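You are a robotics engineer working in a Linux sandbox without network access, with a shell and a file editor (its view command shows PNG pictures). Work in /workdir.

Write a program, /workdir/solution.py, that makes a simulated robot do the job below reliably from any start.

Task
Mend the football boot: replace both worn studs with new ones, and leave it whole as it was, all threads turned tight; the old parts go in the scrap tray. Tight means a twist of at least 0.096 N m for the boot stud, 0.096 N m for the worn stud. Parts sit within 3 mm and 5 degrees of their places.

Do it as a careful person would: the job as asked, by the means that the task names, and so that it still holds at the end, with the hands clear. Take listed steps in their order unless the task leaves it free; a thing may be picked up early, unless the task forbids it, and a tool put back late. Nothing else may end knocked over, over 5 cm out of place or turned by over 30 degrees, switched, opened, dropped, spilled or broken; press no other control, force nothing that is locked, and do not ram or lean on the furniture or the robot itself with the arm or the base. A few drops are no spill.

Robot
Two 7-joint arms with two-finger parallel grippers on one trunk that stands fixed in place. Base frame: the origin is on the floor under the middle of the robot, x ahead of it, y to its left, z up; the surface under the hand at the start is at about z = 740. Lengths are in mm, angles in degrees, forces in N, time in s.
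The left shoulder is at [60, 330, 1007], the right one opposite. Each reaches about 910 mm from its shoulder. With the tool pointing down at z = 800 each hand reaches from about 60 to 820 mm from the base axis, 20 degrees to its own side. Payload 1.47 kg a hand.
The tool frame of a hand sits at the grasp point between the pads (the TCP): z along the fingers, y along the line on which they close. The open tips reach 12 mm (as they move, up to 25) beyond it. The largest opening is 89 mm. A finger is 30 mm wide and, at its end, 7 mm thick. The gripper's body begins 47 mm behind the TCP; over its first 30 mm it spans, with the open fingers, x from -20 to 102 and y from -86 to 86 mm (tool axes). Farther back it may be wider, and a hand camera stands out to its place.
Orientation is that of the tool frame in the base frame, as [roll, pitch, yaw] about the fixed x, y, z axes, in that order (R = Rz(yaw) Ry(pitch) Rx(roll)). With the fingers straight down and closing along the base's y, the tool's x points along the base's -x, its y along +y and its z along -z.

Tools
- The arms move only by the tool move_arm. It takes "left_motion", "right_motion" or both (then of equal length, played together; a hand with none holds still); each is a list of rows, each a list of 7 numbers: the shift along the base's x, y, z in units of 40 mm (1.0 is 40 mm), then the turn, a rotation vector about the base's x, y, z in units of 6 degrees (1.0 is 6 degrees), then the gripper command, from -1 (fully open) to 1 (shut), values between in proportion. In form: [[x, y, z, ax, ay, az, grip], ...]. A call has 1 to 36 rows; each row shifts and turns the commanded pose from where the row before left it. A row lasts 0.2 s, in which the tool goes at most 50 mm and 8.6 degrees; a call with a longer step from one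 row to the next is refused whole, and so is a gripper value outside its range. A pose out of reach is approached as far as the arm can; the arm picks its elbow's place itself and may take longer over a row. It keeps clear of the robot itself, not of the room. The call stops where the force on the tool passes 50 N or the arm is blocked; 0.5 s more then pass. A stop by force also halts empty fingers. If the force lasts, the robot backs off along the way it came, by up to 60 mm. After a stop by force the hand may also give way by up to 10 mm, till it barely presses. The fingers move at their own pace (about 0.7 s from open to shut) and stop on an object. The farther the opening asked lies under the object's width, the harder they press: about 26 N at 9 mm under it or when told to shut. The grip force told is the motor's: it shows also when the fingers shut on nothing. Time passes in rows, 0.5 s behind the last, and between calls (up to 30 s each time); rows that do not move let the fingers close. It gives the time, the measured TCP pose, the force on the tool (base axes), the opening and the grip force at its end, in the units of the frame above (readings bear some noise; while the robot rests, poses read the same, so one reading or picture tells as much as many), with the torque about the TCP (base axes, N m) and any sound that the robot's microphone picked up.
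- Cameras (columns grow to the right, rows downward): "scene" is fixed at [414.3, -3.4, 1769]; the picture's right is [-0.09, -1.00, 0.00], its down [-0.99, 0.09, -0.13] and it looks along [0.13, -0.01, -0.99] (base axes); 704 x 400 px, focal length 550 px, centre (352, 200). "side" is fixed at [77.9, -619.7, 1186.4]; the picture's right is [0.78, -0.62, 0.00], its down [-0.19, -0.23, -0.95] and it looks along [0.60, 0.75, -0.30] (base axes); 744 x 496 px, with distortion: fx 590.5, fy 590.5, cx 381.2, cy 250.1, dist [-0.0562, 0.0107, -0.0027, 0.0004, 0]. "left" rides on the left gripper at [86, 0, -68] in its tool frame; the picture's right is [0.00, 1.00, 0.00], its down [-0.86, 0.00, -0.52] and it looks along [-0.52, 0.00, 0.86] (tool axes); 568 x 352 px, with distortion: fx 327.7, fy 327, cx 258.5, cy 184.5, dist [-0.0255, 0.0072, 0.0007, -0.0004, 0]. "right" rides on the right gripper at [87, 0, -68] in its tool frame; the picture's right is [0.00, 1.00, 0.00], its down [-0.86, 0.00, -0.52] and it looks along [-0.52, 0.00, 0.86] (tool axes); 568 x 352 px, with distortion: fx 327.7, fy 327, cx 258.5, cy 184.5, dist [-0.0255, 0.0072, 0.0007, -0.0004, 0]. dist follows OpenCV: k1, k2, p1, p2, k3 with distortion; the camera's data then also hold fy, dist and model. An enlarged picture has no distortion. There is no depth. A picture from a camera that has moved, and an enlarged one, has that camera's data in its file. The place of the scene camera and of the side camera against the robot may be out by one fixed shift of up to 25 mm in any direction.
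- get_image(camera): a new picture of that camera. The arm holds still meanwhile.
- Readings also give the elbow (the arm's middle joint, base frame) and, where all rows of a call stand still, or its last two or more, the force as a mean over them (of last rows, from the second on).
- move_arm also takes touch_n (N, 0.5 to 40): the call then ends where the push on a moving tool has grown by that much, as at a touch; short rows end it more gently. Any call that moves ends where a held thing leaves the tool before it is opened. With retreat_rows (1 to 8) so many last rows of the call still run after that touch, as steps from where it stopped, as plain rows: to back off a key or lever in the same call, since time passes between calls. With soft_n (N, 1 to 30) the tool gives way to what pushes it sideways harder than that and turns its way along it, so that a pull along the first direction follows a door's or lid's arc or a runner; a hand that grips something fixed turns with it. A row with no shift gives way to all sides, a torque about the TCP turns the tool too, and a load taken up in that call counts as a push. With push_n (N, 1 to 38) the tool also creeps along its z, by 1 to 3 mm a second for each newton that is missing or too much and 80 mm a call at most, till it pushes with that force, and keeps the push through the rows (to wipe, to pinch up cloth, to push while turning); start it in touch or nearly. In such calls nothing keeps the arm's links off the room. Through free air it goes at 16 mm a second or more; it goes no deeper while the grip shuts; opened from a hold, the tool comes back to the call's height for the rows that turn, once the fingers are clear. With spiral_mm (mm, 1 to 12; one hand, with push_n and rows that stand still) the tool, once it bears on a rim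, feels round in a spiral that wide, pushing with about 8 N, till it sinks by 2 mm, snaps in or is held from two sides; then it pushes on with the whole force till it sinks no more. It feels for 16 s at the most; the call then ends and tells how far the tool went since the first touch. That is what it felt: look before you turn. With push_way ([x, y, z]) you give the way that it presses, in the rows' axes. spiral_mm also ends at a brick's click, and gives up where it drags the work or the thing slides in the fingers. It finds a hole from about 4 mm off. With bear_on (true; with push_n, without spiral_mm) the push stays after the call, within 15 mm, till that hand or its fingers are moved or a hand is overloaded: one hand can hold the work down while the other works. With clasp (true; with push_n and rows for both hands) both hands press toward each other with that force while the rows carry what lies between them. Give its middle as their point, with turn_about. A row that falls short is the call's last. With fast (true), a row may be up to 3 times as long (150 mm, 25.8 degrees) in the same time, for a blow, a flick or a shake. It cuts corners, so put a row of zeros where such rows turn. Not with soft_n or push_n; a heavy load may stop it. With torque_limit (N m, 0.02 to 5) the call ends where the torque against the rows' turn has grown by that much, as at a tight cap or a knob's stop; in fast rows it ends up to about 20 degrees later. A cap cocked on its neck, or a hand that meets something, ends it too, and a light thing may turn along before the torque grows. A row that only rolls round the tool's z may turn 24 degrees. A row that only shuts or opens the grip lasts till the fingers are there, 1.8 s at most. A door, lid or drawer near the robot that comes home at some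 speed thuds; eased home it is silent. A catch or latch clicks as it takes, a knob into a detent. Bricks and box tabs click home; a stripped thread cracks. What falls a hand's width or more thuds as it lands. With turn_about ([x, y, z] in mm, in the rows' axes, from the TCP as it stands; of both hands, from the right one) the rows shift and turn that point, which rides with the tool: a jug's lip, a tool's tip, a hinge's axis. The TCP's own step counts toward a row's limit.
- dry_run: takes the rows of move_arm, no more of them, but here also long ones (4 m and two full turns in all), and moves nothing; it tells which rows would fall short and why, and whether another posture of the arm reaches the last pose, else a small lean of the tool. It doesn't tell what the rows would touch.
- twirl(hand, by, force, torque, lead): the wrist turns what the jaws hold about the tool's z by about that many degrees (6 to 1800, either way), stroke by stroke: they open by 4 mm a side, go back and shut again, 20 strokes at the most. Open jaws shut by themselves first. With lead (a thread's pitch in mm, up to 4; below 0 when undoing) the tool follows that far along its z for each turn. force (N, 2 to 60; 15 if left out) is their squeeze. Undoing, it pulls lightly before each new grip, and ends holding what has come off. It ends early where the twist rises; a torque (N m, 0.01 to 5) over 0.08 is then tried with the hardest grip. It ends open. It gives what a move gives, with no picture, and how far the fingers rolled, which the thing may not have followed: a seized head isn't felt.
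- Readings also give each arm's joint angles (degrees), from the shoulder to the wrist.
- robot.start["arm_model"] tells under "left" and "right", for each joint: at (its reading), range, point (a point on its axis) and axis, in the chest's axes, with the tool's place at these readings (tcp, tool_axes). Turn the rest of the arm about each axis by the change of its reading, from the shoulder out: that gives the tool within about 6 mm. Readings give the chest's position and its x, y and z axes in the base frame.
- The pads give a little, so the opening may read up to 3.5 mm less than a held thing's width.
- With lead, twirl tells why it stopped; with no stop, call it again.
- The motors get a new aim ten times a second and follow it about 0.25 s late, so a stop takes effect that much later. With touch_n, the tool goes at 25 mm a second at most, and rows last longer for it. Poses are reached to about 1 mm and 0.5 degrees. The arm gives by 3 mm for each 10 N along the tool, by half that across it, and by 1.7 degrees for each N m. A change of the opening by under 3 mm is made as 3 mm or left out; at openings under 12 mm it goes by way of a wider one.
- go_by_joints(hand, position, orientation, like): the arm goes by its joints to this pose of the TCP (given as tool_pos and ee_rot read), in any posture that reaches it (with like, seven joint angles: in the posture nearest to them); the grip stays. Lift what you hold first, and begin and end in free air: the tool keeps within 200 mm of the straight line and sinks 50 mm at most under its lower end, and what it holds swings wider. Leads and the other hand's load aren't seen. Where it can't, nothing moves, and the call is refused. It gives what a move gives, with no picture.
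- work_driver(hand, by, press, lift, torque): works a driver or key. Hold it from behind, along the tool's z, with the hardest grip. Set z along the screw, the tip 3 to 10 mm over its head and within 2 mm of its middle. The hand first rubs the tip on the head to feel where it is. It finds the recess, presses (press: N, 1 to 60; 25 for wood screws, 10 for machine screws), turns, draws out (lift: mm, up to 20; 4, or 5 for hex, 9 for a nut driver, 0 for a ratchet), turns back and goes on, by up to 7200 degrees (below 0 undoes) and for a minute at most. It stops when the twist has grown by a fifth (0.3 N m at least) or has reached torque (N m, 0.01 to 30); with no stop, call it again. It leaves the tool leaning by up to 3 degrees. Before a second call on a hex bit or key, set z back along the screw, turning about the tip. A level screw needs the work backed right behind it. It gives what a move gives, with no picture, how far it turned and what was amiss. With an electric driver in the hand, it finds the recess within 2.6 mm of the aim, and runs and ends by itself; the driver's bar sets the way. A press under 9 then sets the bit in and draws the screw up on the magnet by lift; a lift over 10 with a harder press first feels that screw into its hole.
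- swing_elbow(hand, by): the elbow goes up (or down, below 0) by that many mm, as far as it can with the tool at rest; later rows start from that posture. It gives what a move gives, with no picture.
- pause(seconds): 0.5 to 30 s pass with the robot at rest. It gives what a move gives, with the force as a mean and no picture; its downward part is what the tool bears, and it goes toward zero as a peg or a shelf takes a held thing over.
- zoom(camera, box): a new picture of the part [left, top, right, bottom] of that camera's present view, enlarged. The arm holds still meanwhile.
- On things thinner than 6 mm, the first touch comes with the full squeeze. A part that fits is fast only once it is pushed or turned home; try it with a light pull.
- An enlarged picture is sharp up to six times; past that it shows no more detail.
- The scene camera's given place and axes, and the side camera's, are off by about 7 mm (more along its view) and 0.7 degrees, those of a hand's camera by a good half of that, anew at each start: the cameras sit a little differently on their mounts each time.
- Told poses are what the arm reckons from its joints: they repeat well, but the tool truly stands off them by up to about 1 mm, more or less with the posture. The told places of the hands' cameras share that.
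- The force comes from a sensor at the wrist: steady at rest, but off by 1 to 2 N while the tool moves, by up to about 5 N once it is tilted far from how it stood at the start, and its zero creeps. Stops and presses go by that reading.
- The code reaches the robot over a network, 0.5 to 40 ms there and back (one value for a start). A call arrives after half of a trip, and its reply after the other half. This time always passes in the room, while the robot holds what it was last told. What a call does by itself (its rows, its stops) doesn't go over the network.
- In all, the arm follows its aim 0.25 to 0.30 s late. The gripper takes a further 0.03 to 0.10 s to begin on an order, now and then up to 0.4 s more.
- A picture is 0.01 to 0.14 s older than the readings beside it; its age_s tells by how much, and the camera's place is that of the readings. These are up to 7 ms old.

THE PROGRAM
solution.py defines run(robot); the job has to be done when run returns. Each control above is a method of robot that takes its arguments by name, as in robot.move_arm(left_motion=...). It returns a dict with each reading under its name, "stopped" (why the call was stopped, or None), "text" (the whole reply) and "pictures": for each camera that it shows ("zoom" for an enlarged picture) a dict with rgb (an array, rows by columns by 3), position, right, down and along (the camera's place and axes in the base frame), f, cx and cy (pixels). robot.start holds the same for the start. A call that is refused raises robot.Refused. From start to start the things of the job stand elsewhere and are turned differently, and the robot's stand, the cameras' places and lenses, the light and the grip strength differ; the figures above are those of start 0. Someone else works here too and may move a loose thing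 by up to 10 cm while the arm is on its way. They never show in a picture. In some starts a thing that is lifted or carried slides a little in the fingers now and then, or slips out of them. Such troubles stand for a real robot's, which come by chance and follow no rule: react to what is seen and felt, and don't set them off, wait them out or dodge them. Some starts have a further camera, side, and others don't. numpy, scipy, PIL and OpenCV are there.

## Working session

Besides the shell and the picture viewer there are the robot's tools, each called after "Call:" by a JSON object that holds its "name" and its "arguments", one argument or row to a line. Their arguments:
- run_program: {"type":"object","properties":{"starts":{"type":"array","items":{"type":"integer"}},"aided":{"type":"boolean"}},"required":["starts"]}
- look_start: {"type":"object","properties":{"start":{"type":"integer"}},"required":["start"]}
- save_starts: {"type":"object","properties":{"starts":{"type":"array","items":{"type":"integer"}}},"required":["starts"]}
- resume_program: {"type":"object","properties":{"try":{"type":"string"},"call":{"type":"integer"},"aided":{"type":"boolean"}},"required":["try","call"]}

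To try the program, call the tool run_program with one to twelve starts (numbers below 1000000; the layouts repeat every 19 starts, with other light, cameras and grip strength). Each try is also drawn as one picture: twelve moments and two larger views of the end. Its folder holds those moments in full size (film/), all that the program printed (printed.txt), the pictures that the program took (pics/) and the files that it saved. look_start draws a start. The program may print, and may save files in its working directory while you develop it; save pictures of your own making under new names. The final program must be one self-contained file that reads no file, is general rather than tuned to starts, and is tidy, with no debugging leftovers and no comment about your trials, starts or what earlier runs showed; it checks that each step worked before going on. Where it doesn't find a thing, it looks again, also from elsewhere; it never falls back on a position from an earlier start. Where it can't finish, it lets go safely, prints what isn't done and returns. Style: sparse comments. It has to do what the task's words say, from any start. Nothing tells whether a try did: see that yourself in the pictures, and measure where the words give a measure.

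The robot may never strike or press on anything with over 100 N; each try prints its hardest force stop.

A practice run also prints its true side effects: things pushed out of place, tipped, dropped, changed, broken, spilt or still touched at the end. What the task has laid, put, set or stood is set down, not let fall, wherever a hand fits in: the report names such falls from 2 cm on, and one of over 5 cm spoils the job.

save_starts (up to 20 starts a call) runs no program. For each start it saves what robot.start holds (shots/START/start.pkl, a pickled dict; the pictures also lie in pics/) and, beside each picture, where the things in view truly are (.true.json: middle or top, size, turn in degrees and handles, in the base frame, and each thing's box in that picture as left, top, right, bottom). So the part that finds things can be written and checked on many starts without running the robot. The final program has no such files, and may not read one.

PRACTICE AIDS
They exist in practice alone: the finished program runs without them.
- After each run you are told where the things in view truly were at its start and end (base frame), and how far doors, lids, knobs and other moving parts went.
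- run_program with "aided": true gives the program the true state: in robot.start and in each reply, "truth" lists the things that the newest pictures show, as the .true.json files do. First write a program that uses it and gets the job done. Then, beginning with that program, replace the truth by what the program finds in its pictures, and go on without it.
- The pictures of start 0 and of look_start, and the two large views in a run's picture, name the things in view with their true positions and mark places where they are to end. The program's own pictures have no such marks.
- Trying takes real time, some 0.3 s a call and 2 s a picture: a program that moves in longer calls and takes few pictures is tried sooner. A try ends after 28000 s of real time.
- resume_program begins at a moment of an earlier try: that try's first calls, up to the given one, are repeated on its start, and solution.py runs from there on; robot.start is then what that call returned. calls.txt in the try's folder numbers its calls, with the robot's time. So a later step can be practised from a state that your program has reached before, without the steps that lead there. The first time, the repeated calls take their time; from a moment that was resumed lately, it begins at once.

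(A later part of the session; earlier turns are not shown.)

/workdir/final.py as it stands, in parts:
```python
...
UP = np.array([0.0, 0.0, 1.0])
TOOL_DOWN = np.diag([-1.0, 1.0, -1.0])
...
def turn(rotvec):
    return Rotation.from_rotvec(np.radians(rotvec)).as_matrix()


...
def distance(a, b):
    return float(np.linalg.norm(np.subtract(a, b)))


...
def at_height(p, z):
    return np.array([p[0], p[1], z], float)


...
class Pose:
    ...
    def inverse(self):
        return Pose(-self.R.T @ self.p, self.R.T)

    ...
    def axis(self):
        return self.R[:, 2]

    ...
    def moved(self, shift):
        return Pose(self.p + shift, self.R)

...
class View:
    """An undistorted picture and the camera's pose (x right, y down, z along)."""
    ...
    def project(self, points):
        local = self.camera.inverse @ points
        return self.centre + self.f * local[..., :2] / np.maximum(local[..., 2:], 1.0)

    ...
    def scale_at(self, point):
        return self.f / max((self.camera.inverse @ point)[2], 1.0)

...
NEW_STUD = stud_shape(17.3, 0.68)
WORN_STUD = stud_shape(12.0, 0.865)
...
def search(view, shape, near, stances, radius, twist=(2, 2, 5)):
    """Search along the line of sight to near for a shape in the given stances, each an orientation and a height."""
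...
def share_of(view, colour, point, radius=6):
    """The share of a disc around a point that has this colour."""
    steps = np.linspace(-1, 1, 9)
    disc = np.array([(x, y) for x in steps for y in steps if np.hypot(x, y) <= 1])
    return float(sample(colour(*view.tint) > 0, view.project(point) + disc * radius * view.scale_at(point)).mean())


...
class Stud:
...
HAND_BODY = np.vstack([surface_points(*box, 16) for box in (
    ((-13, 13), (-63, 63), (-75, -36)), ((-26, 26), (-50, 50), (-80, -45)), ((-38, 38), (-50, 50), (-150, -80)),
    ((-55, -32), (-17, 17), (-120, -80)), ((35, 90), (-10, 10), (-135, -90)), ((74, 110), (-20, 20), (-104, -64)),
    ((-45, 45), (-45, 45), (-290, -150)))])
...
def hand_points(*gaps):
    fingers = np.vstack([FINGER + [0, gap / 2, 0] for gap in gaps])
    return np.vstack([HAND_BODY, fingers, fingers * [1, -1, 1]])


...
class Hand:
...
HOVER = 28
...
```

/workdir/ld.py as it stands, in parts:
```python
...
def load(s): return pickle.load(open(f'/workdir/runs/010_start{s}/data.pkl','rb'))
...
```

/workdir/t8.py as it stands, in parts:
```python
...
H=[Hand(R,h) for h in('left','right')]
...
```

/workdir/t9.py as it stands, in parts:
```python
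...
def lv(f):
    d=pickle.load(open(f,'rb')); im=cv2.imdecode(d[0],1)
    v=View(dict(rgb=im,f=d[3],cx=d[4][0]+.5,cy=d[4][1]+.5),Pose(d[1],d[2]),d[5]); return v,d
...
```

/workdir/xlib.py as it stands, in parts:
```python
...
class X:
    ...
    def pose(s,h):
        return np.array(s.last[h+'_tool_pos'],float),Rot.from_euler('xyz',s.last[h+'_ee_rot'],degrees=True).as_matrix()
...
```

```bash
cd /workdir && cat src/p7.py
```

```text
# ---------------------------------------------------------------- the job

# Places to look from, for the left hand (x, y, z, heading of the view); the right hand's are mirrored.
LOOKOUTS = [(450, 170, 1100, 0), (620, 270, 1000, -90), (580, 170, 1050, 180), (560, 230, 1050, 60),
            (640, 120, 1050, -60)]
PARKED = (470, 290, 1090, 20)
TIGHT = 0.2
GOOD_MATCH = 0.45
PATIENCE = 10


class Job:
    def __init__(self, robot):
        self.robot = robot
        self.hands = self.left, self.right = Hand(robot, "left"), Hand(robot, "right")
        self.scene = Scene()
        self.sockets, self.tight, self.scrapped = [], set(), []
        self.last_grasp = None

    def park(self, hand):
        hand.travel(hand.own_side(*PARKED), self.scene)

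    def bring(self, hand, pose):
        """Take one hand to a pose, with the other out of its way."""
        self.park(self.left if hand is self.right else self.right)
        hand.travel(pose, self.scene)

    def nearest_first(self, point):
        return sorted(self.hands, key=lambda hand: distance(hand.arm.points[0], point))

    # ------------------------------------------------------------ looking

    def calibrate(self, hand):
        """Find how the camera really sits on the hand, from its fingers seen against the bare table."""
        for x, y, yaw in ((385, 180, -90), (400, 100, -90), (450, 200, 180)):
            hand.open_to(FULL_GAP)
            self.bring(hand, hand.own_side(x, y, TABLE_Z + 90, yaw))
            view = hand.snap(hand.pose @ [0, 0, 12], 85)
            view.camera = hand.mount
            mount, contrast = fit_mount(view)
            if contrast > 0.45:
                hand.mount = mount
                return hand.open_to(30)
        raise Setback(f"the {hand.side} camera does not see its fingers")

    def survey(self):
        """Locate the boot, the tray, the block and the card."""
        views, scene = [], self.scene
        for lookout in LOOKOUTS:
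            for hand in self.hands:
                self.bring(hand, hand.own_side(*lookout))
                view = hand.snap()
                if not np.any(hand.wood):
                    hand.wood = view.wood = wood_colour(view.rgb[:120])
                views.append(view)
            boot, tray = find_boot(views), find_tray(views, scene.tray)
            if boot and tray:
                break
        else:
            raise Setback("the boot or the scrap tray is not to be seen")
        scene.boot, scene.tray, scene.loose = boot, tray, []
        scene.block = find_outline(views, orange, rectangle(BLOCK_HALF + 3), TABLE_Z + 9, range(0, 180, 6), 0.3)
        if scene.block:
            self.look_at_block(self.nearest_first(scene.block.p)[0])
        self.look_at_card()

    def look_at_card(self):
        """The boot hides the card from the hands' cameras, so it is placed against the boot as seen from overhead."""
        picture = self.robot.get_image(camera="scene")["pictures"]["scene"]
        view = View(picture, camera_of(picture), wood_colour(picture["rgb"][80:320, 120:580]))
        boot = find_boot([view])
        card = boot and find_card(view, boot)
        if card:
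            self.scene.card = card.moved(self.scene.boot.p - boot.p)

    def look_at_block(self, hand):
        near = at_height(self.scene.block.p, BLOCK_Z - 6)
        stances = [(spin(yaw), 0) for yaw in range(0, 180, 3)]
        pose, match = search(hand.snap(near, 170), BLOCK, near, stances, 30, (0.05, 0.05, 1.5))
        if match > GOOD_MATCH:
            self.scene.block = Pose(at_height(pose.p, 0), pose.R)

    def views_of_sole(self):
        """Bring one hand after the other to places from which the whole sole is seen."""
        x, y, _ = self.scene.boot.p
        for (back, aside, yaw), hand in itertools.product(((35, 70, 0), (30, 130, -35)), self.hands):
            lookout = hand.own_side(x - back, y * hand.sign + aside, SOLE_Z + 170, yaw)
            self.bring(hand, hand.arm.within_reach(lookout, 25))
            yield hand

    def find_worn_sockets(self):
        for hand in self.views_of_sole():
            view = hand.snap(at_height(self.scene.boot.p, SOLE_Z), 220)
            shares = [share_of(view, brown, self.scene.socket(k) + UP * 8, 5) for k in range(len(SOCKETS))]
            order = np.argsort(shares)
            if shares[order[-2]] > max(0.3, 2 * shares[order[-3]]):
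                self.sockets = sorted(order[-2:], key=lambda k: -self.scene.socket(k)[0])
                return
        raise Setback("two worn studs are not to be seen")

    def look_at_socket(self, hand, k):
        """The stud that stands in a socket, or None if it is empty."""
        socket = self.scene.socket(k)
        view = hand.snap(socket + UP * 8, 60)
        shape = WORN_STUD if share_of(view, brown, socket + UP * 9, 9) > 0.3 else NEW_STUD
        pose, match = search(view, shape, socket + UP * 8, upright_stances(SEAT_Z, SEAT_Z + 2.4, SEAT_Z + SHANK), 12)
        _, emptiness = find_mouth(view, socket)
        if max(match, emptiness) < GOOD_MATCH:
            raise Setback("a socket is not where it was")
        return Stud(shape, pose) if match > emptiness else None

    def inspect_sockets(self):
        fitted = {k: Stud(NEW_STUD, Pose(self.scene.socket(k), np.eye(3))) for k in range(len(SOCKETS))}
        self.scene.fitted = fitted
        for hand in self.views_of_sole():
            with suppress(Setback):
                return fitted.update({k: self.look_at_socket(hand, k) for k in self.sockets if k not in self.tight})
        raise Setback("the sockets are not to be seen")

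    def identify(self, hand, shape, places, radius=12):
        """The stud that lies at one of the (point, floor) places, all on one line of sight; or None."""
        view = hand.snap(places[0][0], 60)
        fits = [search(view, shape, point, resting_stances(shape, floor), radius) for point, floor in places]
        pose, match = max(fits, key=lambda fit: fit[1])
        stud = Stud(shape, pose)
        is_brown = share_of(view, brown, stud.middle) > 0.5 and share_of(view, silver, stud.middle, 9) < 0.05
        return stud if match > GOOD_MATCH and is_brown == (shape is WORN_STUD) else None

    def find_loose(self, shape, wanted):
        """Loose studs of a kind, looked for from one place after another until enough are seen."""
        hands, found = self.hands if shape is WORN_STUD else self.hands[::-1], []
        for (turn_no, lookout), hand in itertools.product(enumerate(LOOKOUTS), hands):
            self.bring(hand, hand.own_side(*lookout))
            view, tried = hand.snap(), 0
            for pixel in find_specks(view, brown if shape is WORN_STUD else silver, TABLE_Z + 9):
                places = [(point, floor) for point, floor in self.scene.resting_places(view, pixel)
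                          if distance(point[:2], self.scene.boot.p[:2]) < 480 and not self.is_scrapped(point)]
                if places and tried < 6:
                    tried += 1
                    stud = self.identify(hand, shape, places)
                    if stud and clearance(stud.middle, self.scene.obstacles()) > 2:
                        self.scene.loose.append(stud)
                        found.append(stud)
                if len(found) >= wanted:
                    return found
            if turn_no and found:
                return found
        raise Setback(f"a {'worn' if shape is WORN_STUD else 'new'} stud is not to be found")

    def is_scrapped(self, point):
        return self.scene.in_tray(point) and any(distance((self.scene.tray @ spot)[:2], point[:2]) < 20
                                                 for spot in self.scrapped)

    # ------------------------------------------------------------ handling

    def approach(self, hand, stud, plan, look):
        """Put the open fingers around a stud, looking at it again from just above."""
        seen = False
        for _ in range(5):
            grasp = plan()
            if grasp is None:
                raise Setback("there is no room to grasp the stud")
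            above, self.last_grasp = standoff(hand, grasp.tool), grasp.tool
            hand.open_to(grasp.gap)
            if seen and distance(above.p, hand.pose.p) < 12 and above.angle_to(hand.pose) < 12:
                hand.go(standoff(hand, grasp.tool, 22), 40)
                stopped = hand.move(grasp.tool, 20, touch_n=6)
                if stopped and distance(hand.pose.p, grasp.tool.p) > 2.5:
                    hand.move(above, 60)
                    raise Setback("the fingers met something on the way down")
                return
            self.bring(hand, above)
            again = look()
            if again is None:
                raise Setback("the stud is no longer where it was")
            stud.pose, seen = again.pose, True
        raise Setback("the stud looks different from every side")

    def close_on(self, hand, stud):
        hand.shut()
        if not 13 < hand.gap < 26:
            raise Setback(f"the fingers closed to {hand.gap:.0f} mm, not on a stud")
        grip = hand.pose.inverse @ stud.pose
        hand.held = Stud(stud.shape, grip.moved([0, -(grip @ (UP * HEX_HEIGHT / 2))[1], 0]))
        hand.taken_at = hand.pose
        self.scene.loose = [other for other in self.scene.loose if other is not stud]
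        self.scene.fitted = {k: None if other is stud else other for k, other in self.scene.fitted.items()}

    def lift(self, hand):
        if hand.move(hand.pose.moved(UP * 10), 15, touch_n=14):
            raise Setback("the stud does not come up")
        hand.go(standoff(hand, hand.pose, 25), 60)
        hand.look_at_grip()

    def look_again(self, hand, stud):
        floors = {self.scene.floor_under(stud.middle + [x, y, 20]) for x in (-12, 0, 12) for y in (-12, 0, 12)}
        sight = stud.middle - (hand.pose @ hand.mount).p
        places = [(stud.middle + sight * (floor + 9 - stud.middle[2]) / sight[2], floor) for floor in floors]
        return self.identify(hand, stud.shape, places, 20)

    def pick_loose(self, hand, stud, socket=None):
        self.approach(hand, stud, lambda: plan_grasp(hand, self.scene, stud, socket), lambda: self.look_again(hand, stud))
        self.close_on(hand, stud)
        self.lift(hand)

    def set_down(self, hand, tool):
        hand.travel(standoff(hand, tool, 30), self.scene)
        hand.look_at_grip()
        hand.go(tool.moved(UP * 10), 40, touch_n=6)
        if not hand.move(tool.moved(UP * -8), 10, touch_n=4):
            raise Setback("the stud found nothing to rest on")
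        stud = Stud(hand.held.shape, hand.pose @ hand.held.pose)
        self.release(hand)
        return stud

    def release(self, hand):
        hand.open_to(hand.gap + 13)
        hand.go(hand.arm.within_reach(hand.pose.moved(UP * 30)), 50)

    def put_on_table(self, hand):
        """Lay the held stud on bare table where both hands can get at it."""
        spots = [np.array([x, y * hand.sign, TABLE_Z]) for x in (450, 410, 490) for y in (60, 0, 120, -60, 180)]
        obstacles = self.scene.obstacles()[1:]
        tool = plan_set_down(hand, self.scene, [s for s in spots if clearance(s + UP * 10, obstacles) > 60], TABLE_Z)
        if tool is None:
            raise Setback("there is no free place on the table")
        self.set_down(hand, tool)

    def tray_pose(self, hand):
        spots = [np.array([x, 0, TRAY_FLOOR_Z]) for x in (-22, 22, 0)]
        free = [self.scene.tray @ s for s in spots if all(distance(s[:2], taken[:2]) > 25 for taken in self.scrapped)]
        return plan_set_down(hand, self.scene, free, TRAY_FLOOR_Z)

    def scrap(self, hand):
        """Set the held stud down in the tray, or else where the other hand can take it over."""
        for _ in range(4):
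            tool = self.tray_pose(hand)
            if tool is None:
                return self.put_on_table(hand)
            hand.travel(standoff(hand, tool, 110), self.scene)
            tray = find_tray([hand.snap()], self.scene.tray)
            if tray and distance(tray.p, self.scene.tray.p) < 10:
                stud = self.set_down(hand, tool)
                self.scrapped.append(self.scene.tray.inverse @ stud.middle)
                return None
            if tray is None:
                self.bring(hand, hand.own_side(*LOOKOUTS[0]))
                tray = find_tray([hand.snap()], self.scene.tray)
            self.scene.tray = tray or self.scene.tray
        raise Setback("the tray is not where it was")

    def locate_mouth(self, hand, tool, near):
        """Triangulate the mouth of a socket from either side of the pose in which the held stud is to go in."""
        views = []
        for lookout in sorted(socket_lookouts(hand, tool), key=lambda pose: distance(pose.p, hand.pose.p)):
            hand.travel(lookout, self.scene)
            views.append(hand.snap(near, 60))
            near, match = find_mouth(views[-1], near)
            if match < GOOD_MATCH:
                raise Setback("the empty socket is not where it was")
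        return refine(views, SOCKET, Pose(near, np.eye(3)), (2, 2, 2), (0.1, 0.1, 0.1))[0].p

    def thread_takes(self, hand, tool):
        """Touch down with the held stud; if a light pull then meets resistance, it stands in the thread's mouth."""
        hand.go(tool.moved(UP * 5), 30, touch_n=5)
        hand.play(np.zeros(6), 3)
        unloaded = hand.lift_force
        hand.move(tool.moved(UP * -4), 6, touch_n=2.5)
        down = hand.pose
        for _ in range(6):
            hand.move(hand.aim.moved(UP * 0.8))
            if hand.pose.p[2] > down.p[2] + 1.3:
                break
            if hand.lift_force < unloaded - 0.65:
                hand.move(down)
                return True
        hand.go(hand.pose.moved(UP * 5), 30)
        return False

    def insert(self, hand, k):
        """Stand the held stud in the mouth of a socket and let go of it."""
        socket, seen_for = self.scene.socket(k), None
        for _ in range(6):
            plan = plan_insertion(hand, self.scene, hand.held.pose, socket)
            if plan is None:
                return self.put_on_table(hand)
            tool = plan[1]
            if seen_for is None or seen_for.angle_to(tool) > 20:
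                error, seen_for = self.locate_mouth(hand, tool, socket) - socket, tool
                hand.look_at_grip()
                continue
            hand.go(tool.moved(error + UP * HOVER), 60)
            for offset in [(0, 0), *ring(6, 2.4)]:
                if self.thread_takes(hand, tool.moved(error + [*offset, 0])):
                    return self.release(hand)
            hand.go(tool.moved(error + UP * HOVER), 60)
            seen_for = None
        raise Setback("the stud does not find its socket")

    def reach_for_turning(self, k):
        stud = self.scene.fitted[k]
        plans = [(plan_turning_grasp(hand, self.scene, stud), hand) for hand in self.hands]
        plans = [(max(int(grasp.cost), 2), hand) for grasp, hand in plans if grasp]
        if not plans:
            raise Setback("neither hand reaches the stud from above")
        hand = min(plans, key=lambda plan: plan[0])[1]
        self.approach(hand, stud, lambda: plan_turning_grasp(hand, self.scene, stud),
                      lambda: self.look_at_socket(hand, k))
        return hand, stud

    def twirl(self, hand, direction, **options):
        """Turn until the twirl reports an end, but no farther than the thread is long."""
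        start, advance = hand.aim, 0
        for _ in range(8):
            stopped = hand.call("twirl", hand=hand.side, by=direction * 1080, lead=direction * PITCH, **options)
            hand.grip = 1 - 2 * hand.gap / FULL_GAP
            advance += hand.rolled / 360 * PITCH
            if stopped or abs(advance) > SHANK + 1:
                break
            centred = hand.pose.turned(swing(hand.pose.axis, start.axis), hand.pose.p)
            hand.go(Pose(start.p - UP * advance, centred.R), 20)
        return stopped, advance

    def unscrew(self, k):
        hand, stud = self.reach_for_turning(k)
        grip = hand.pose.inverse @ stud.pose
        stopped, _ = self.twirl(hand, -1)
        if "come off" not in stopped:
            raise Setback(f"the stud did not come off: {stopped}")
        stud.pose = hand.pose @ grip
        self.close_on(hand, stud)
        self.lift(hand)
        return hand

    def tighten(self, k):
        hand, _ = self.reach_for_turning(k)
        stopped, advance = self.twirl(hand, 1, torque=TIGHT)
        hand.open_to(32)
        hand.go(standoff(hand, hand.pose), 60)
        stud = self.scene.fitted[k] = self.look_at_socket(hand, k)
        if stud is None:
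            raise Setback("the tightened stud is not to be seen")
        is_tight = "torque asked for" in stopped
        if stud.pose.p[2] > SEAT_Z + 2.5 and not (is_tight and advance > SHANK - 1.2):
            return self.insert(self.unscrew(k), k)
        if not is_tight:
            raise Setback(f"the stud did not come tight: {stopped}")
        self.tight.add(k)

    def move_over(self, source, target):
        """Take a stud that stands loose in one socket to another."""
        stud, socket = self.scene.fitted[source], self.scene.socket(target)
        plans = [(plan_grasp(hand, self.scene, stud, socket), hand) for hand in self.hands]
        plans = [(grasp.cost, hand) for grasp, hand in plans if grasp and grasp.fits]
        if not plans:
            raise Setback("neither hand reaches both sockets")
        hand = min(plans, key=lambda plan: plan[0])[1]
        self.approach(hand, stud, lambda: plan_grasp(hand, self.scene, stud, socket),
                      lambda: self.look_at_socket(hand, source))
        self.close_on(hand, stud)
        self.lift(hand)
        self.insert(hand, target)

    def fetch_new(self, empty):
        options = []
        for stud, (rank, k) in itertools.product(self.find_loose(NEW_STUD, len(empty)), enumerate(empty)):
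            for hand in self.hands:
                grasp = plan_grasp(hand, self.scene, stud, self.scene.socket(k))
                if grasp:
                    options.append((grasp.cost + 3 * rank, hand, stud, k))
        if not options:
            raise Setback("neither hand can grasp a new stud")
        _, hand, stud, k = min(options, key=lambda option: option[0])
        self.pick_loose(hand, stud, self.scene.socket(k))
        self.insert(hand, k)

    def fetch_worn(self):
        stud = self.find_loose(WORN_STUD, 1)[0]
        if self.scene.in_tray(stud.middle):
            return self.scrapped.append(self.scene.tray.inverse @ stud.middle)
        for hand in self.nearest_first(self.scene.tray.p):
            if plan_grasp(hand, self.scene, stud):
                self.pick_loose(hand, stud)
                return self.scrap(hand)
        raise Setback("neither hand can grasp the worn stud")

    # ------------------------------------------------------------ the order of work

    def next_step(self):
        """Do the next thing that the scene calls for."""
        fitted = self.scene.fitted
        worn = [k for k in self.sockets if fitted[k] and fitted[k].shape is WORN_STUD]
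        empty = [k for k in self.sockets if not fitted[k]]
        slack = [k for k in self.sockets if fitted[k] and k not in self.tight]
        if len(worn) + len(self.scrapped) < len(self.sockets):
            self.fetch_worn()
        elif worn:
            self.scrap(self.unscrew(worn[-1]))
        elif slack and self.sockets[0] in empty:
            self.move_over(slack[0], self.sockets[0])
        elif slack:
            self.tighten(slack[0])
        else:
            self.fetch_new(empty)

    def let_go(self):
        """Empty both hands without dropping anything."""
        for hand in self.hands:
            if hand.held and not hand.move(hand.pose.moved(UP * 12), 15, touch_n=10):
                self.put_on_table(hand)
            elif hand.grip > 0.45:
                hand.open_to(max(hand.gap, 17) + 12)

    def left_to_do(self):
        return 2 - len(self.scrapped), 2 - len(self.tight)

    def get_ready(self):
        self.survey()
        for hand in self.hands:
            self.calibrate(hand)
        self.survey()
        self.find_worn_sockets()

    def work(self):
        """Take step after step, each from a fresh look, for as long as they lead somewhere."""
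        patience = PATIENCE
        while any(self.left_to_do()) and patience:
            before, self.last_grasp = self.left_to_do(), None
            try:
                self.let_go()
                if not self.sockets:
                    self.get_ready()
                self.survey()
                self.inspect_sockets()
                self.next_step()
            except Setback as setback:
                print(f"Setback: {setback}")
                self.scene.failed_grasps += [self.last_grasp] if self.last_grasp else []
            patience = patience - 1 if self.left_to_do() == before else PATIENCE

    def withdraw(self):
        for _ in range(3):
            with suppress(Setback):
                self.let_go()
                for hand in self.hands:
                    self.park(hand)
                return


def run(robot):
    job = Job(robot)
    try:
        job.work()
    finally:
        job.withdraw()
    to_scrap, to_fit = job.left_to_do()
    print(f"Not done: {to_scrap} worn studs to scrap, {to_fit} new studs to fit." if to_scrap or to_fit else
          "Both studs are replaced and tight; the worn ones lie in the tray.")
```

```bash
cd /workdir && cat t9.py t8.py mont.py lg.sh sub.py res.sh x2.py; ls runs/018_start19 | head -30; grep -n "socket" runs/018_start19/log.txt | cut -c1-170 | head -40
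```

```text
import pickle,glob,sys,time,re
exec(open('final.py').read())
from ld import save
def lv(f):
    d=pickle.load(open(f,'rb')); im=cv2.imdecode(d[0],1)
    v=View(dict(rgb=im,f=d[3],cx=d[4][0]+.5,cy=d[4][1]+.5),Pose(d[1],d[2]),d[5]); return v,d
def fp(P): return '(%.1f %.1f %.1f tilt %.0f hd %.0f roll %.0f)'%(*P.p,angle_between(P.axis,UP),heading(P.axis),(np.degrees(np.arctan2(P.R[2,1],-P.R[2,0]))+15)%60-15)
def draw(view,shape,pose):
    im=view.rgb.copy(); pts,_=shape.visible(pose.inverse@view.camera.p)
    for u in view.project(pose@pts): cv2.circle(im,tuple((u*16).astype(int).tolist()),12,(255,0,255),-1,cv2.LINE_AA,4)
    return im
if __name__=='__main__':
    for n in (199,211,212):
        v,d=lv(f'runs/018_start20/o{n}_new.pkl')
        st=[(spin(y)@turn([0,114,0])@spin(30),752.2) for y in range(0,360,10)]
        p,m=search(v,NEW_STUD,d[6],st,12,(4,4,5)); print(fp(p),m)
import pickle,json,glob,time,sys,cProfile,pstats
exec(open('final.py').read())
class R: start=pickle.load(open('shots/0/start.pkl','rb'))
H=[Hand(R,h) for h in('left','right')]
def fp(P): return '(%.0f %.0f %.0f tilt %.0f hd %.0f x %.0f)'%(*P.p,angle_between(P.axis,UP),heading(P.axis),heading(P.R[:,0]))
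P=lambda x,y,a:Pose(np.array([x,y,0.]),spin(a))
def scene(bx=608,by=1):
    sc=Scene(P(bx,by,0),P(640,245+by,10),P(610,-230+by,0),P(bx+140,by,0))
    sc.fitted={k:None if k in(0,3) else Stud(NEW_STUD,Pose(sc.socket(k),np.eye(3))) for k in range(6)}
    return sc
def stud(x,y,tilt,yaw,floor=740): return Stud(NEW_STUD,Pose(np.array([x,y,floor+{0:4.8,38:5.25,90:8.5,106:10.4,180:17.9}[tilt]]),spin(yaw)@turn([0,tilt,0])))
def show(h,sc,st,k):
    t=time.time(); g=plan_grasp(h,sc,st,sc.socket(k))
    print(fp(st.pose),h.side[0],k,g and '%s gap %.0f cost %.1f fits %s grip %s'%(fp(g.tool),g.gap,g.cost,g.fits,fp(g.tool.inverse@st.pose)),'%.1fs'%(time.time()-t))
if __name__=='__main__':
    sc=scene()
    pr=cProfile.Profile(); pr.enable()
    show(H[1],sc,stud(331,-243,90,30),0); show(H[0],sc,stud(700,-330,90,30),0); show(H[1],sc,stud(450,-60,38,30),3);show(H[1],sc,stud(450,-60,90,-90),3)
    pr.disable(); pstats.Stats(pr).sort_stats('cumtime').print_stats(14)
    print(H[1].arm.limits, H[1].arm.solve(looking_down(331,-243,770,0)))
import sys,glob
from PIL import Image,ImageDraw
def mont(files,cols=3,out='v/a.png',scale=1.0):
    ims=[Image.open(f).convert('RGB') for f in files]
    ims=[i.resize((int(i.width*scale),int(i.height*scale)),Image.LANCZOS) for i in ims]
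    w=max(i.width for i in ims);h=max(i.height for i in ims)
    M=Image.new('RGB',(w*min(cols,len(ims)),h*((len(ims)+cols-1)//cols)))
    for k,i in enumerate(ims):
        ImageDraw.Draw(i).text((4,2),'/'.join(files[k].split('/')[-2:]),fill=(255,0,255))
        M.paste(i,(k%cols*w,k//cols*h))
    M.save(out)
if __name__=='__main__':
    mont(sys.argv[3:],int(sys.argv[1]),scale=float(sys.argv[2]))
#!/bin/sh
# lg.sh run from to [width]  : log lines between call numbers
awk -v a=$2 -v b=$3 '{n=substr($1,2)+0; if(n>=a&&n<=b) print}' runs/$1/log.txt | sed 's/  */ /g; s/stopped in row \([0-9]*\) ([a-z ]*)/STOP\1/; s/the force on the tool changed by as much as was asked.*/touch/; s/\.0\([],]\)/\1/g; s/, /,/g' | cut -c1-${4:-210}
def sub(f,*pairs):
    f='/workdir/src/'+f+'.py'; p=open(f).read()
    for a,b in pairs:
        assert p.count(a)==1,(f,a,p.count(a))
        p=p.replace(a,b)
    open(f,'w').write(p)
#!/bin/sh
# res.sh statefile calls extra.py : solution.py with an embedded state (_STATE, _CALL0)
cd /workdir; python - $1 $2 <<'P' > /tmp/state.py
import sys,base64,zlib
print("import base64 as _b64, zlib as _zl\n_STATE=_pk.loads(_zl.decompress(_b64.b64decode(%r))); _CALL0=%s"%(base64.b64encode(zlib.compress(open(sys.argv[1],'rb').read())),sys.argv[2]))
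P
./build.sh "/tmp/state.py $3"

def run(robot):
    job=_resume(robot,_STATE,_CALL0); h=job.left; sc=job.scene
    def look():
        v=h.snap(h.pose@h.held.middle,50); v.camera=h.mount
        g=h.held.pose
        fits=[refine([v],NEW_STUD,g.turned(g.axis*r,g.p).moved([0,0,z]),(1,.3,1.2),(5,3,1.5)) for r in (-20,0,20) for z in (0,3)]
        p,m=max(fits,key=lambda f:f[1]); h.held.pose=p
        _log('  look',_save(v,NEW_STUD,p,'grip',m),p.p.round(1),'tilt %.1f roll %.1f'%(angle_between(p.axis,UP),(np.degrees(np.arctan2(p.R[1,0],p.R[2,0]))+30)%60-30),'m %.2f'%m)
    for i in range(6):
        r=h.robot.pause(seconds=3); h.note(r); _log('gap',h.gap,r['left_finger_force']); look()
    for i in range(4):
        h.go(h.pose.moved(UP*(60 if i%2==0 else -60))); look()
    for i in range(6):
        p=looking_down(453,1,996,100) if i%2==0 else looking_down(500,25,830,7)
        h.travel(p,sc); look()
calls.txt
film
film.png
log.txt
o001_block.jpg
o001_block.pkl
o002_block.jpg
o002_block.pkl
o003_block.jpg
o003_block.pkl
o004_worn.jpg
o004_worn.pkl
o005_socket.jpg
o005_socket.pkl
o006_worn.jpg
o006_worn.pkl
o007_socket.jpg
o007_socket.pkl
o008_worn.jpg
o008_worn.pkl
o009_socket.jpg
o009_socket.pkl
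o010_grip.jpg
o010_grip.pkl
o011_grip.jpg
o011_grip.pkl
o012_block.jpg
o012_block.pkl
o013_worn.jpg
o013_worn.pkl
43:[47 t65]   search o005_socket (644.0 -29.9 892.4|tilt 0.0 hd 167 x 0) m 0.38 near [639.0, -23.1, 892.4] 
45:[48 t65]   search o007_socket (589.0 98.4 891.9|tilt 0.0 hd -168 x 0) m 0.50 near [590.9, 103.7, 892.4] 
51:[51 t68]   search o009_socket (591.3 100.7 892.0|tilt 0.0 hd 32 x -0) m 0.43 near [590.9, 103.7, 892.4] 
88:[89 t266]   search o014_socket (643.9 -29.8 892.4|tilt 0.0 hd 158 x 0) m 0.39 near [639.0, -23.1, 892.4] 
90:[90 t266]   search o016_socket (586.6 98.0 893.0|tilt 0.0 hd 144 x 0) m 0.85 near [590.9, 103.7, 892.4] 
96:[93 t269]   search o018_socket (642.1 -24.9 892.3|tilt 0.0 hd 149 x 0) m 0.40 near [639.0, -23.1, 892.4] 
133:[130 t466]   search o023_socket (638.7 -26.1 892.8|tilt 0.0 hd 96 x -0) m 0.86 near [639.0, -23.1, 892.4] 
135:[131 t466]   search o025_socket (585.4 97.6 892.7|tilt 0.0 hd 118 x -0) m 0.85 near [590.9, 103.7, 892.4] 
173:[155 t517]   search o030_socket (587.3 111.3 892.7|tilt 0.0 hd -36 x 0) m 0.16 near [590.9, 103.7, 892.4] 
174:[155 t517] ! SETBACK in insert the empty socket is not where it was
175:[155 t517] ! SETBACK in fetch_new the empty socket is not where it was
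176:[155 t517] ! SETBACK in next_step the empty socket is not where it was
203:[181 t554]   search o034_socket (638.9 -25.8 892.8|tilt 0.0 hd 75 x 0) m 0.86 near [639.0, -23.1, 892.4] 
205:[182 t554]   search o036_socket (586.3 98.4 892.7|tilt 0.0 hd 8 x -0) m 0.85 near [590.9, 103.7, 892.4] 
242:[205 t600]   search o041_socket (586.3 98.0 891.5|tilt 0.0 hd 144 x -0) m 0.31 near [590.9, 103.7, 892.4] 
243:[205 t600] ! SETBACK in insert the empty socket is not where it was
244:[205 t600] ! SETBACK in fetch_new the empty socket is not where it was
245:[205 t600] ! SETBACK in next_step the empty socket is not where it was
273:[232 t638]   search o045_socket (638.4 -26.0 892.9|tilt 0.0 hd 86 x 0) m 0.86 near [639.0, -23.1, 892.4] 
275:[233 t638]   search o047_socket (586.8 97.2 893.1|tilt 0.0 hd -156 x -0) m 0.84 near [590.9, 103.7, 892.4] 
312:[256 t685]   search o052_socket (585.6 97.1 892.2|tilt 0.0 hd 10 x 0) m 0.27 near [590.9, 103.7, 892.4] 
313:[256 t685] ! SETBACK in insert the empty socket is not where it was
314:[256 t685] ! SETBACK in fetch_new the empty socket is not where it was
315:[256 t685] ! SETBACK in next_step the empty socket is not where it was
341:[281 t724]   search o056_socket (639.0 -26.2 893.0|tilt 0.0 hd 97 x 0) m 0.86 near [639.0, -23.1, 892.4] 
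343:[282 t724]   search o058_socket (586.9 97.7 893.0|tilt 0.0 hd 136 x 0) m 0.85 near [590.9, 103.7, 892.4] 
381:[306 t774]   search o063_socket (586.3 97.6 891.6|tilt 0.0 hd 101 x -0) m 0.30 near [590.9, 103.7, 892.4] 
382:[306 t774] ! SETBACK in insert the empty socket is not where it was
383:[306 t774] ! SETBACK in fetch_new the empty socket is not where it was
384:[306 t774] ! SETBACK in next_step the empty socket is not where it was
406:[325 t803]   search o066_socket (638.6 -25.8 892.9|tilt 0.0 hd 106 x 0) m 0.86 near [640.0, -23.1, 892.4] 
408:[326 t803]   search o068_socket (586.2 97.0 892.9|tilt 0.0 hd 162 x 0) m 0.85 near [591.9, 103.7, 892.4] 
463:[368 t876]   search o085_socket (614.5 106.6 891.6|tilt 0.0 hd -19 x 0) m 0.22 near [591.9, 103.7, 892.4] 
464:[368 t876] ! SETBACK in insert the empty socket is not where it was
465:[368 t876] ! SETBACK in fetch_new the empty socket is not where it was
466:[368 t876] ! SETBACK in next_step the empty socket is not where it was
494:[395 t916]   search o089_socket (638.6 -26.0 892.8|tilt 0.0 hd 84 x -0) m 0.86 near [639.0, -23.1, 892.4] 
496:[396 t916]   search o091_socket (586.6 98.0 893.0|tilt 0.0 hd 141 x 0) m 0.85 near [590.9, 103.7, 892.4] 
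533:[419 t954]   search o096_socket (584.9 98.2 892.5|tilt 0.0 hd 56 x -0) m 0.54 near [590.9, 103.7, 892.4] 
535:[421 t955]   search o097_socket (586.8 97.9 891.2|tilt 0.0 hd 92 x -0) m 0.32 near [584.9, 98.2, 892.5] 
```

```bash
cd /workdir && cat > t10.py <<'E'
from t9 import *
ims=[]
for n in (30,41,52,85,96,97):
    v,d=lv(f'runs/018_start19/o{n:03d}_socket.pkl')
    R=pickle.load(open('shots/0/start.pkl','rb'))
    class Rb: start=R
    h=Hand(Rb,'right')
    tool=v.camera@h.mount.inverse
    im=v.rgb.copy()
    for u in v.project(tool@hand_points(19.5)[len(HAND_BODY):]): cv2.circle(im,tuple(np.int32(u).tolist()),3,(255,0,255),-1)
    print(n,(tool.inverse@d[6]).round(0),tool.axis.round(2),tool.R[:,0].round(2))
    ims.append(im)
cv2.imwrite('v/a.png',np.vstack([np.hstack(ims[:3]),np.hstack(ims[3:])])[...,::-1])
E
python t10.py
```

```text
30 [-55. -43.  39.] [0.96 0.03 0.28] [-0.28 -0.01  0.96]
41 [-54. -45.  39.] [0.93 0.25 0.28] [-0.27 -0.06  0.96]
52 [-53. -45.  38.] [0.93 0.24 0.27] [-0.27 -0.06  0.96]
85 [-55. -45.  46.] [ 0.5  -0.83  0.26] [-0.14  0.22  0.97]
96 [-57.  44.  37.] [0.93 0.25 0.29] [-0.29 -0.04  0.96]
97 [-52. -42.  32.] [0.93 0.25 0.29] [-0.28 -0.04  0.96]
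```

View /workdir/v/a.png

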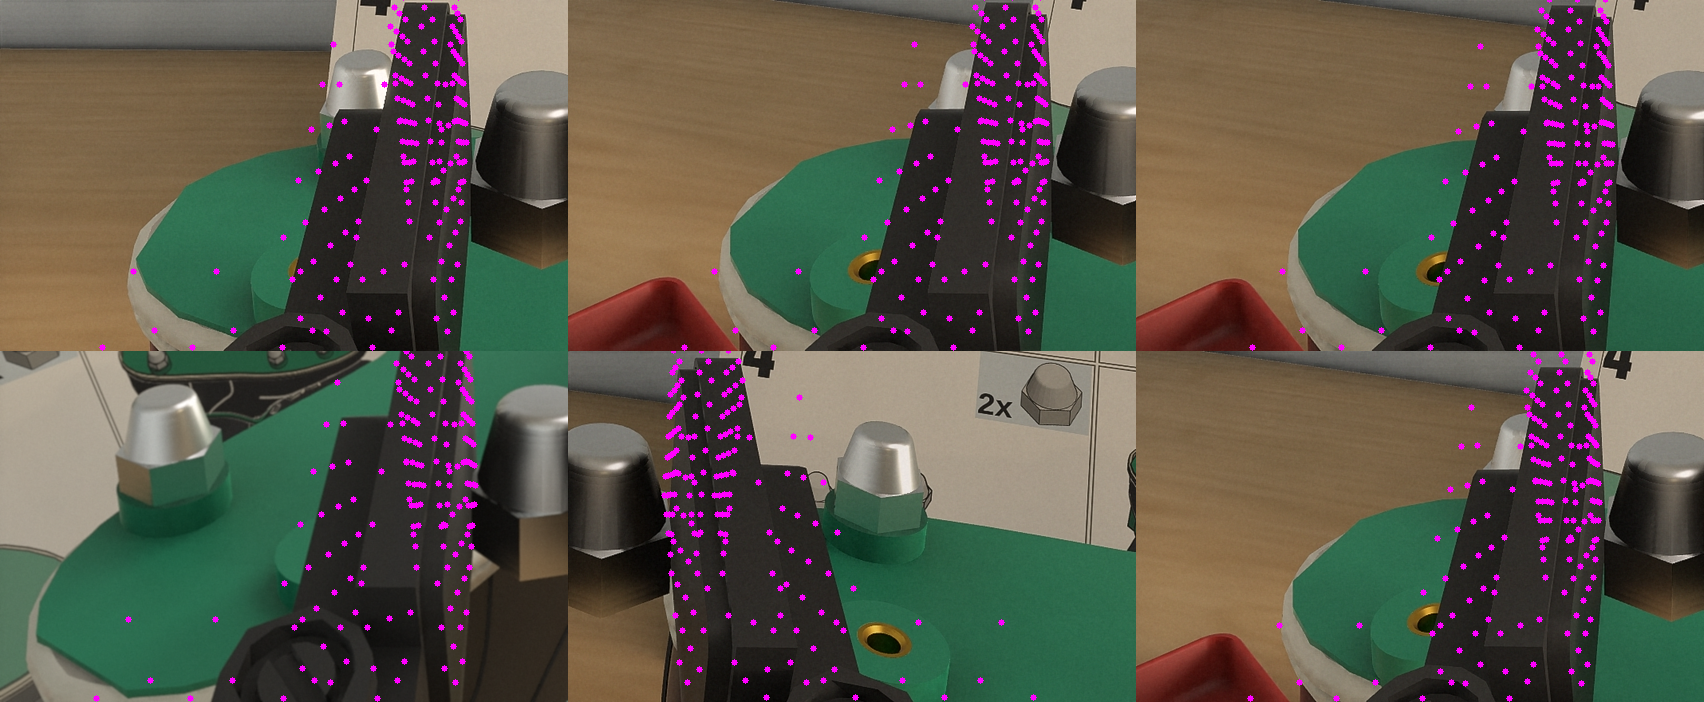

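```bash
cd /workdir && cat > t10.py <<'E'
from t8 import *
h=H[1]
def margin(pose,point,gap=19.5):
    view=View(h.lens,pose@h.mount); px=view.project(point); s=view.scale_at(point)
    f=view.project(pose@hand_points(gap)[len(HAND_BODY):]); size=np.array(h.lens['rgb'].shape[1::-1])
    return np.linalg.norm(f-px,axis=1).min()/s, min(*px,*(size-px))/s
for tilt in (-30,-12,0,20,38,55,70,90,106,120):
    R=turn([0,-tilt,0])@TOOL_DOWN
    stud=np.array([0,0,4.8+4]); tool=Pose(stud-R@[0,0,20],R)
    row=[]
    for back,aside in ((0,45),(40,32),(40,45),(55,55),(55,70),(70,60),(70,70),(70,85)):
        m=[margin(tool.moved(UP*HOVER-at_height(tool.axis,0)*back+R[:,1]*aside*s),np.zeros(3)) for s in(-1,1)]
        row.append('%d,%d: %3.0f/%3.0f'%(back,aside,min(x[0] for x in m),min(x[1] for x in m)))
    print(tilt,tool.axis.round(2),' | '.join(row))
E
python t10.py
```

```text
-30 [-0.5   0.   -0.87] 0,45:  11/ 52 | 40,32:  14/ 72 | 40,45:  24/ 72 | 55,55:  36/ 68 | 55,70:  46/ 53 | 70,60:  45/ 63 | 70,70:  51/ 53 | 70,85:  63/ 38
-12 [-0.21  0.   -0.98] 0,45:  17/ 62 | 40,32:  13/ 69 | 40,45:  23/ 69 | 55,55:  32/ 64 | 55,70:  44/ 49 | 70,60:  38/ 59 | 70,70:  45/ 49 | 70,85:  58/ 34
0 [ 0.  0. -1.] 0,45:  23/ 68 | 40,32:  13/ 68 | 40,45:  23/ 68 | 55,55:  29/ 65 | 55,70:  42/ 50 | 70,60:  33/ 60 | 70,70:  42/ 50 | 70,85:  55/ 35
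20 [ 0.34  0.   -0.94] 0,45:  29/ 68 | 40,32:  13/ 70 | 40,45:  24/ 70 | 55,55:  27/ 69 | 55,70:  40/ 55 | 70,60:  29/ 67 | 70,70:  38/ 58 | 70,85:  52/ 43
38 [ 0.62  0.   -0.79] 0,45:  33/ 60 | 40,32:  18/ 77 | 40,45:  27/ 77 | 55,55:  31/ 75 | 55,70:  42/ 60 | 70,60:  32/ 77 | 70,70:  40/ 67 | 70,85:  53/ 52
55 [ 0.82  0.   -0.57] 0,45:  35/ 52 | 40,32:  25/ 81 | 40,45:  33/ 78 | 55,55:  39/ 77 | 55,70:  50/ 62 | 70,60:  42/ 82 | 70,70:  49/ 72 | 70,85:  60/ 57
70 [ 0.94  0.   -0.34] 0,45:  35/ 44 | 40,32:  33/ 69 | 40,45:  39/ 69 | 55,55:  48/ 74 | 55,70:  59/ 59 | 70,60:  53/ 79 | 70,70:  60/ 70 | 70,85:  71/ 55
90 [ 1.  0. -0.] 0,45:  32/ 35 | 40,32:  41/ 52 | 40,45:  47/ 52 | 55,55:  59/ 52 | 55,70:  68/ 47 | 70,60:  68/ 51 | 70,70:  74/ 51 | 70,85:  84/ 42
106 [0.96 0.   0.28] 0,45:  28/ 29 | 40,32:  41/ 42 | 40,45:  47/ 42 | 55,55:  62/ 37 | 55,70:  72/ 32 | 70,60:  73/ 32 | 70,70:  79/ 32 | 70,85:  89/ 25
120 [0.87 0.   0.5 ] 0,45:  27/ 25 | 40,32:  36/ 39 | 40,45:  43/ 38 | 55,55:  58/ 31 | 55,70:  69/ 18 | 70,60:  70/ 24 | 70,70:  77/ 23 | 70,85:  88/  8
```

```bash
cd /workdir && sed -i 's/R=turn(\[0,-tilt,0\])@TOOL_DOWN/R=turn([0,-tilt,0])@spin(180)@TOOL_DOWN/' t10.py && python t10.py
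```

```text
-30 [-0.5   0.   -0.87] 0,45:  32/ 64 | 40,32:  15/ 73 | 40,45:  25/ 73 | 55,55:  29/ 73 | 55,70:  41/ 58 | 70,60:  30/ 73 | 70,70:  38/ 63 | 70,85:  52/ 48
-12 [-0.21  0.   -0.98] 0,45:  27/ 71 | 40,32:  13/ 68 | 40,45:  23/ 68 | 55,55:  28/ 67 | 55,70:  40/ 52 | 70,60:  30/ 64 | 70,70:  39/ 54 | 70,85:  53/ 39
0 [ 0.  0. -1.] 0,45:  23/ 68 | 40,32:  13/ 68 | 40,45:  23/ 68 | 55,55:  29/ 65 | 55,70:  42/ 50 | 70,60:  33/ 60 | 70,70:  42/ 50 | 70,85:  55/ 35
20 [ 0.34  0.   -0.94] 0,45:  14/ 58 | 40,32:  14/ 70 | 40,45:  24/ 70 | 55,55:  34/ 65 | 55,70:  45/ 50 | 70,60:  41/ 60 | 70,70:  48/ 50 | 70,85:  60/ 35
38 [ 0.62  0.   -0.79] 0,45:  10/ 47 | 40,32:  13/ 73 | 40,45:  24/ 73 | 55,55:  37/ 72 | 55,70:  47/ 57 | 70,60:  46/ 68 | 70,70:  53/ 58 | 70,85:  64/ 43
55 [ 0.82  0.   -0.57] 0,45:   8/ 35 | 40,32:   9/ 72 | 40,45:  20/ 72 | 55,55:  35/ 81 | 55,70:  44/ 66 | 70,60:  45/ 80 | 70,70:  53/ 70 | 70,85:  63/ 55
70 [ 0.94  0.   -0.34] 0,45:   7/ 24 | 40,32:   6/ 65 | 40,45:  13/ 65 | 55,55:  28/ 81 | 55,70:  38/ 73 | 70,60:  39/ 90 | 70,70:  46/ 80 | 70,85:  56/ 65
90 [ 1.  0. -0.] 0,45:   2/ 11 | 40,32:   3/ 49 | 40,45:   5/ 49 | 55,55:  15/ 63 | 55,70:  29/ 63 | 70,60:  22/ 78 | 70,70:  30/ 78 | 70,85:  44/ 72
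106 [0.96 0.   0.28] 0,45:   3/  2 | 40,32:   2/ 31 | 40,45:   2/ 31 | 55,55:  11/ 42 | 55,70:  25/ 42 | 70,60:  15/ 53 | 70,70:  24/ 53 | 70,85:  37/ 53
120 [0.87 0.   0.5 ] 0,45:   2/ -4 | 40,32:   2/ 14 | 40,45:   4/ 14 | 55,55:   8/ 21 | 55,70:   8/ 21 | 70,60:  12/ 28 | 70,70:  16/ 28 | 70,85:  15/ 28
```

```bash
cd /workdir && cat > t11.py <<'E'
from t9 import *
import collections
rows=[]
for lg in sorted(glob.glob('runs/018_start*/log.txt')):
    d=lg[:-8]
    for l in open(lg):
        m=re.search(r'search (o\d+_(new|worn)) \((\S+) (\S+) (\S+)\|tilt (\S+) hd (\S+) x \S+ m (\S+)',l)
        if m and float(m[5])<880:
            v,dd=lv(d+'/'+m[1]+'.pkl'); sh=NEW_STUD if m[2]=='new' else WORN_STUD
            st=Stud(sh,Pose(dd[9],dd[10])); dist=distance(v.camera.p,st.middle)
            rows.append((d[-7:],m[1],dist,float(m[6]),float(m[8]),share_of(v,silver,st.middle,9),share_of(v,brown,st.middle),float(m[5])))
pickle.dump(rows,open('/tmp/rows.pkl','wb'))
for kind in('new','worn'):
  for far in (1,0):
    r=[x for x in rows if x[1].endswith(kind) and (x[2]>230)==far]
    print(kind,'far' if far else 'near',len(r),np.histogram([x[4] for x in r],np.arange(0.1,0.95,0.05))[0])
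for x in rows:
    if 0.38<x[4]<0.53: print(x[0],x[1],'d%.0f tilt%.0f m%.2f sil%.2f br%.2f z%.0f'%x[2:])
E
python t11.py
```

```text
new far 335 [ 0  3 17 44 29 18 44  1 11 11 47 35 32  5  0  0]
new near 89 [ 1  0  0  2  0  4  4  1  0  0  2 12 32 24  6  1]
worn far 4 [0 0 0 0 0 0 0 0 0 0 0 0 1 3 0 0]
worn near 4 [0 0 0 0 0 0 0 0 0 0 0 0 0 1 3 0]
start20 o035_new d553 tilt42 m0.51 sil0.63 br0.00 z746
start20 o056_new d552 tilt105 m0.51 sil0.59 br0.00 z750
start20 o066_new d553 tilt105 m0.52 sil0.60 br0.00 z750
start20 o113_new d440 tilt109 m0.42 sil0.61 br0.00 z751
start20 o118_new d489 tilt34 m0.42 sil0.79 br0.00 z745
start20 o123_new d821 tilt109 m0.42 sil1.00 br0.00 z750
start20 o124_new d464 tilt103 m0.41 sil0.67 br0.00 z750
start20 o136_new d442 tilt109 m0.40 sil0.57 br0.00 z751
start20 o142_new d489 tilt38 m0.43 sil0.27 br0.00 z745
start20 o155_new d416 tilt110 m0.52 sil0.56 br0.00 z751
start20 o156_new d155 tilt107 m0.39 sil0.69 br0.00 z750
start20 o160_new d441 tilt111 m0.43 sil0.61 br0.00 z751
start20 o164_new d489 tilt35 m0.44 sil0.73 br0.00 z745
start20 o171_new d440 tilt111 m0.43 sil0.62 br0.00 z751
start20 o177_new d489 tilt36 m0.41 sil0.70 br0.00 z745
start20 o182_new d821 tilt108 m0.42 sil1.00 br0.00 z750
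start20 o183_new d463 tilt108 m0.42 sil0.63 br0.00 z751
start20 o193_new d442 tilt108 m0.41 sil0.53 br0.00 z750
start20 o196_new d552 tilt35 m0.41 sil0.29 br0.00 z745
start20 o199_new d493 tilt90 m0.39 sil0.49 br0.00 z748
start20 o211_new d415 tilt109 m0.52 sil0.56 br0.00 z751
start20 o212_new d155 tilt107 m0.42 sil0.69 br0.00 z750
start20 o216_new d441 tilt111 m0.44 sil0.59 br0.00 z751
start20 o221_new d489 tilt34 m0.42 sil0.80 br0.00 z745
start20 o224_new d821 tilt109 m0.42 sil1.00 br0.00 z751
start20 o227_new d465 tilt107 m0.41 sil0.63 br0.00 z750
start20 o238_new d442 tilt109 m0.41 sil0.57 br0.00 z751
start20 o244_new d489 tilt38 m0.43 sil0.29 br0.00 z745
start20 o257_new d155 tilt107 m0.41 sil0.69 br0.00 z750
start20 o261_new d440 tilt111 m0.43 sil0.62 br0.00 z752
start20 o267_new d489 tilt36 m0.42 sil0.72 br0.00 z745
start20 o271_new d822 tilt109 m0.42 sil1.00 br0.00 z750
start20 o273_new d459 tilt39 m0.39 sil0.49 br0.00 z746
start20 o276_new d607 tilt39 m0.45 sil0.02 br0.00 z746
start20 o285_new d383 tilt36 m0.39 sil0.00 br0.00 z745
start20 o286_new d442 tilt108 m0.41 sil0.53 br0.00 z751
start20 o293_new d488 tilt38 m0.43 sil0.28 br0.00 z745
start20 o305_new d415 tilt110 m0.52 sil0.54 br0.00 z751
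start20 o310_new d441 tilt111 m0.44 sil0.62 br0.00 z751
start20 o316_new d490 tilt30 m0.43 sil0.80 br0.00 z745
start20 o320_new d820 tilt109 m0.44 sil1.00 br0.00 z750
start20 o322_new d463 tilt107 m0.40 sil0.63 br0.00 z751
start20 o332_new d384 tilt35 m0.39 sil0.00 br0.00 z745
start20 o333_new d442 tilt108 m0.42 sil0.54 br0.00 z751
start20 o336_new d552 tilt35 m0.39 sil0.29 br0.00 z745
start20 o338_new d555 tilt36 m0.40 sil0.24 br0.00 z745
start20 o339_new d489 tilt39 m0.41 sil0.34 br0.00 z745
start20 o356_new d441 tilt111 m0.45 sil0.61 br0.00 z751
start20 o362_new d490 tilt36 m0.43 sil0.72 br0.00 z745
start20 o364_new d821 tilt110 m0.42 sil1.00 br0.00 z751
start20 o367_new d814 tilt85 m0.48 sil1.00 br0.00 z748
start20 o372_new d440 tilt111 m0.43 sil0.62 br0.00 z751
start20 o378_new d489 tilt35 m0.44 sil0.79 br0.00 z745
start20 o383_new d819 tilt109 m0.41 sil1.00 br0.00 z750
start20 o384_new d463 tilt103 m0.41 sil0.67 br0.00 z750
start20 o396_new d442 tilt108 m0.40 sil0.53 br0.00 z751
start20 o402_new d489 tilt38 m0.41 sil0.29 br0.00 z745
start20 o415_new d153 tilt34 m0.41 sil0.78 br0.00 z744
start20 o419_new d441 tilt110 m0.44 sil0.62 br0.00 z751
start20 o424_new d490 tilt35 m0.42 sil0.78 br0.00 z745
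start20 o428_new d821 tilt108 m0.42 sil1.00 br0.00 z750
start20 o430_new d464 tilt104 m0.41 sil0.65 br0.00 z750
start20 o441_new d383 tilt35 m0.40 sil0.00 br0.00 z745
start20 o442_new d441 tilt108 m0.42 sil0.53 br0.00 z751
start20 o448_new d489 tilt37 m0.42 sil0.33 br0.00 z745
start27 o039_new d150 tilt1 m0.45 sil0.32 br0.06 z745
start27 o059_new d150 tilt1 m0.46 sil0.32 br0.05 z745
```

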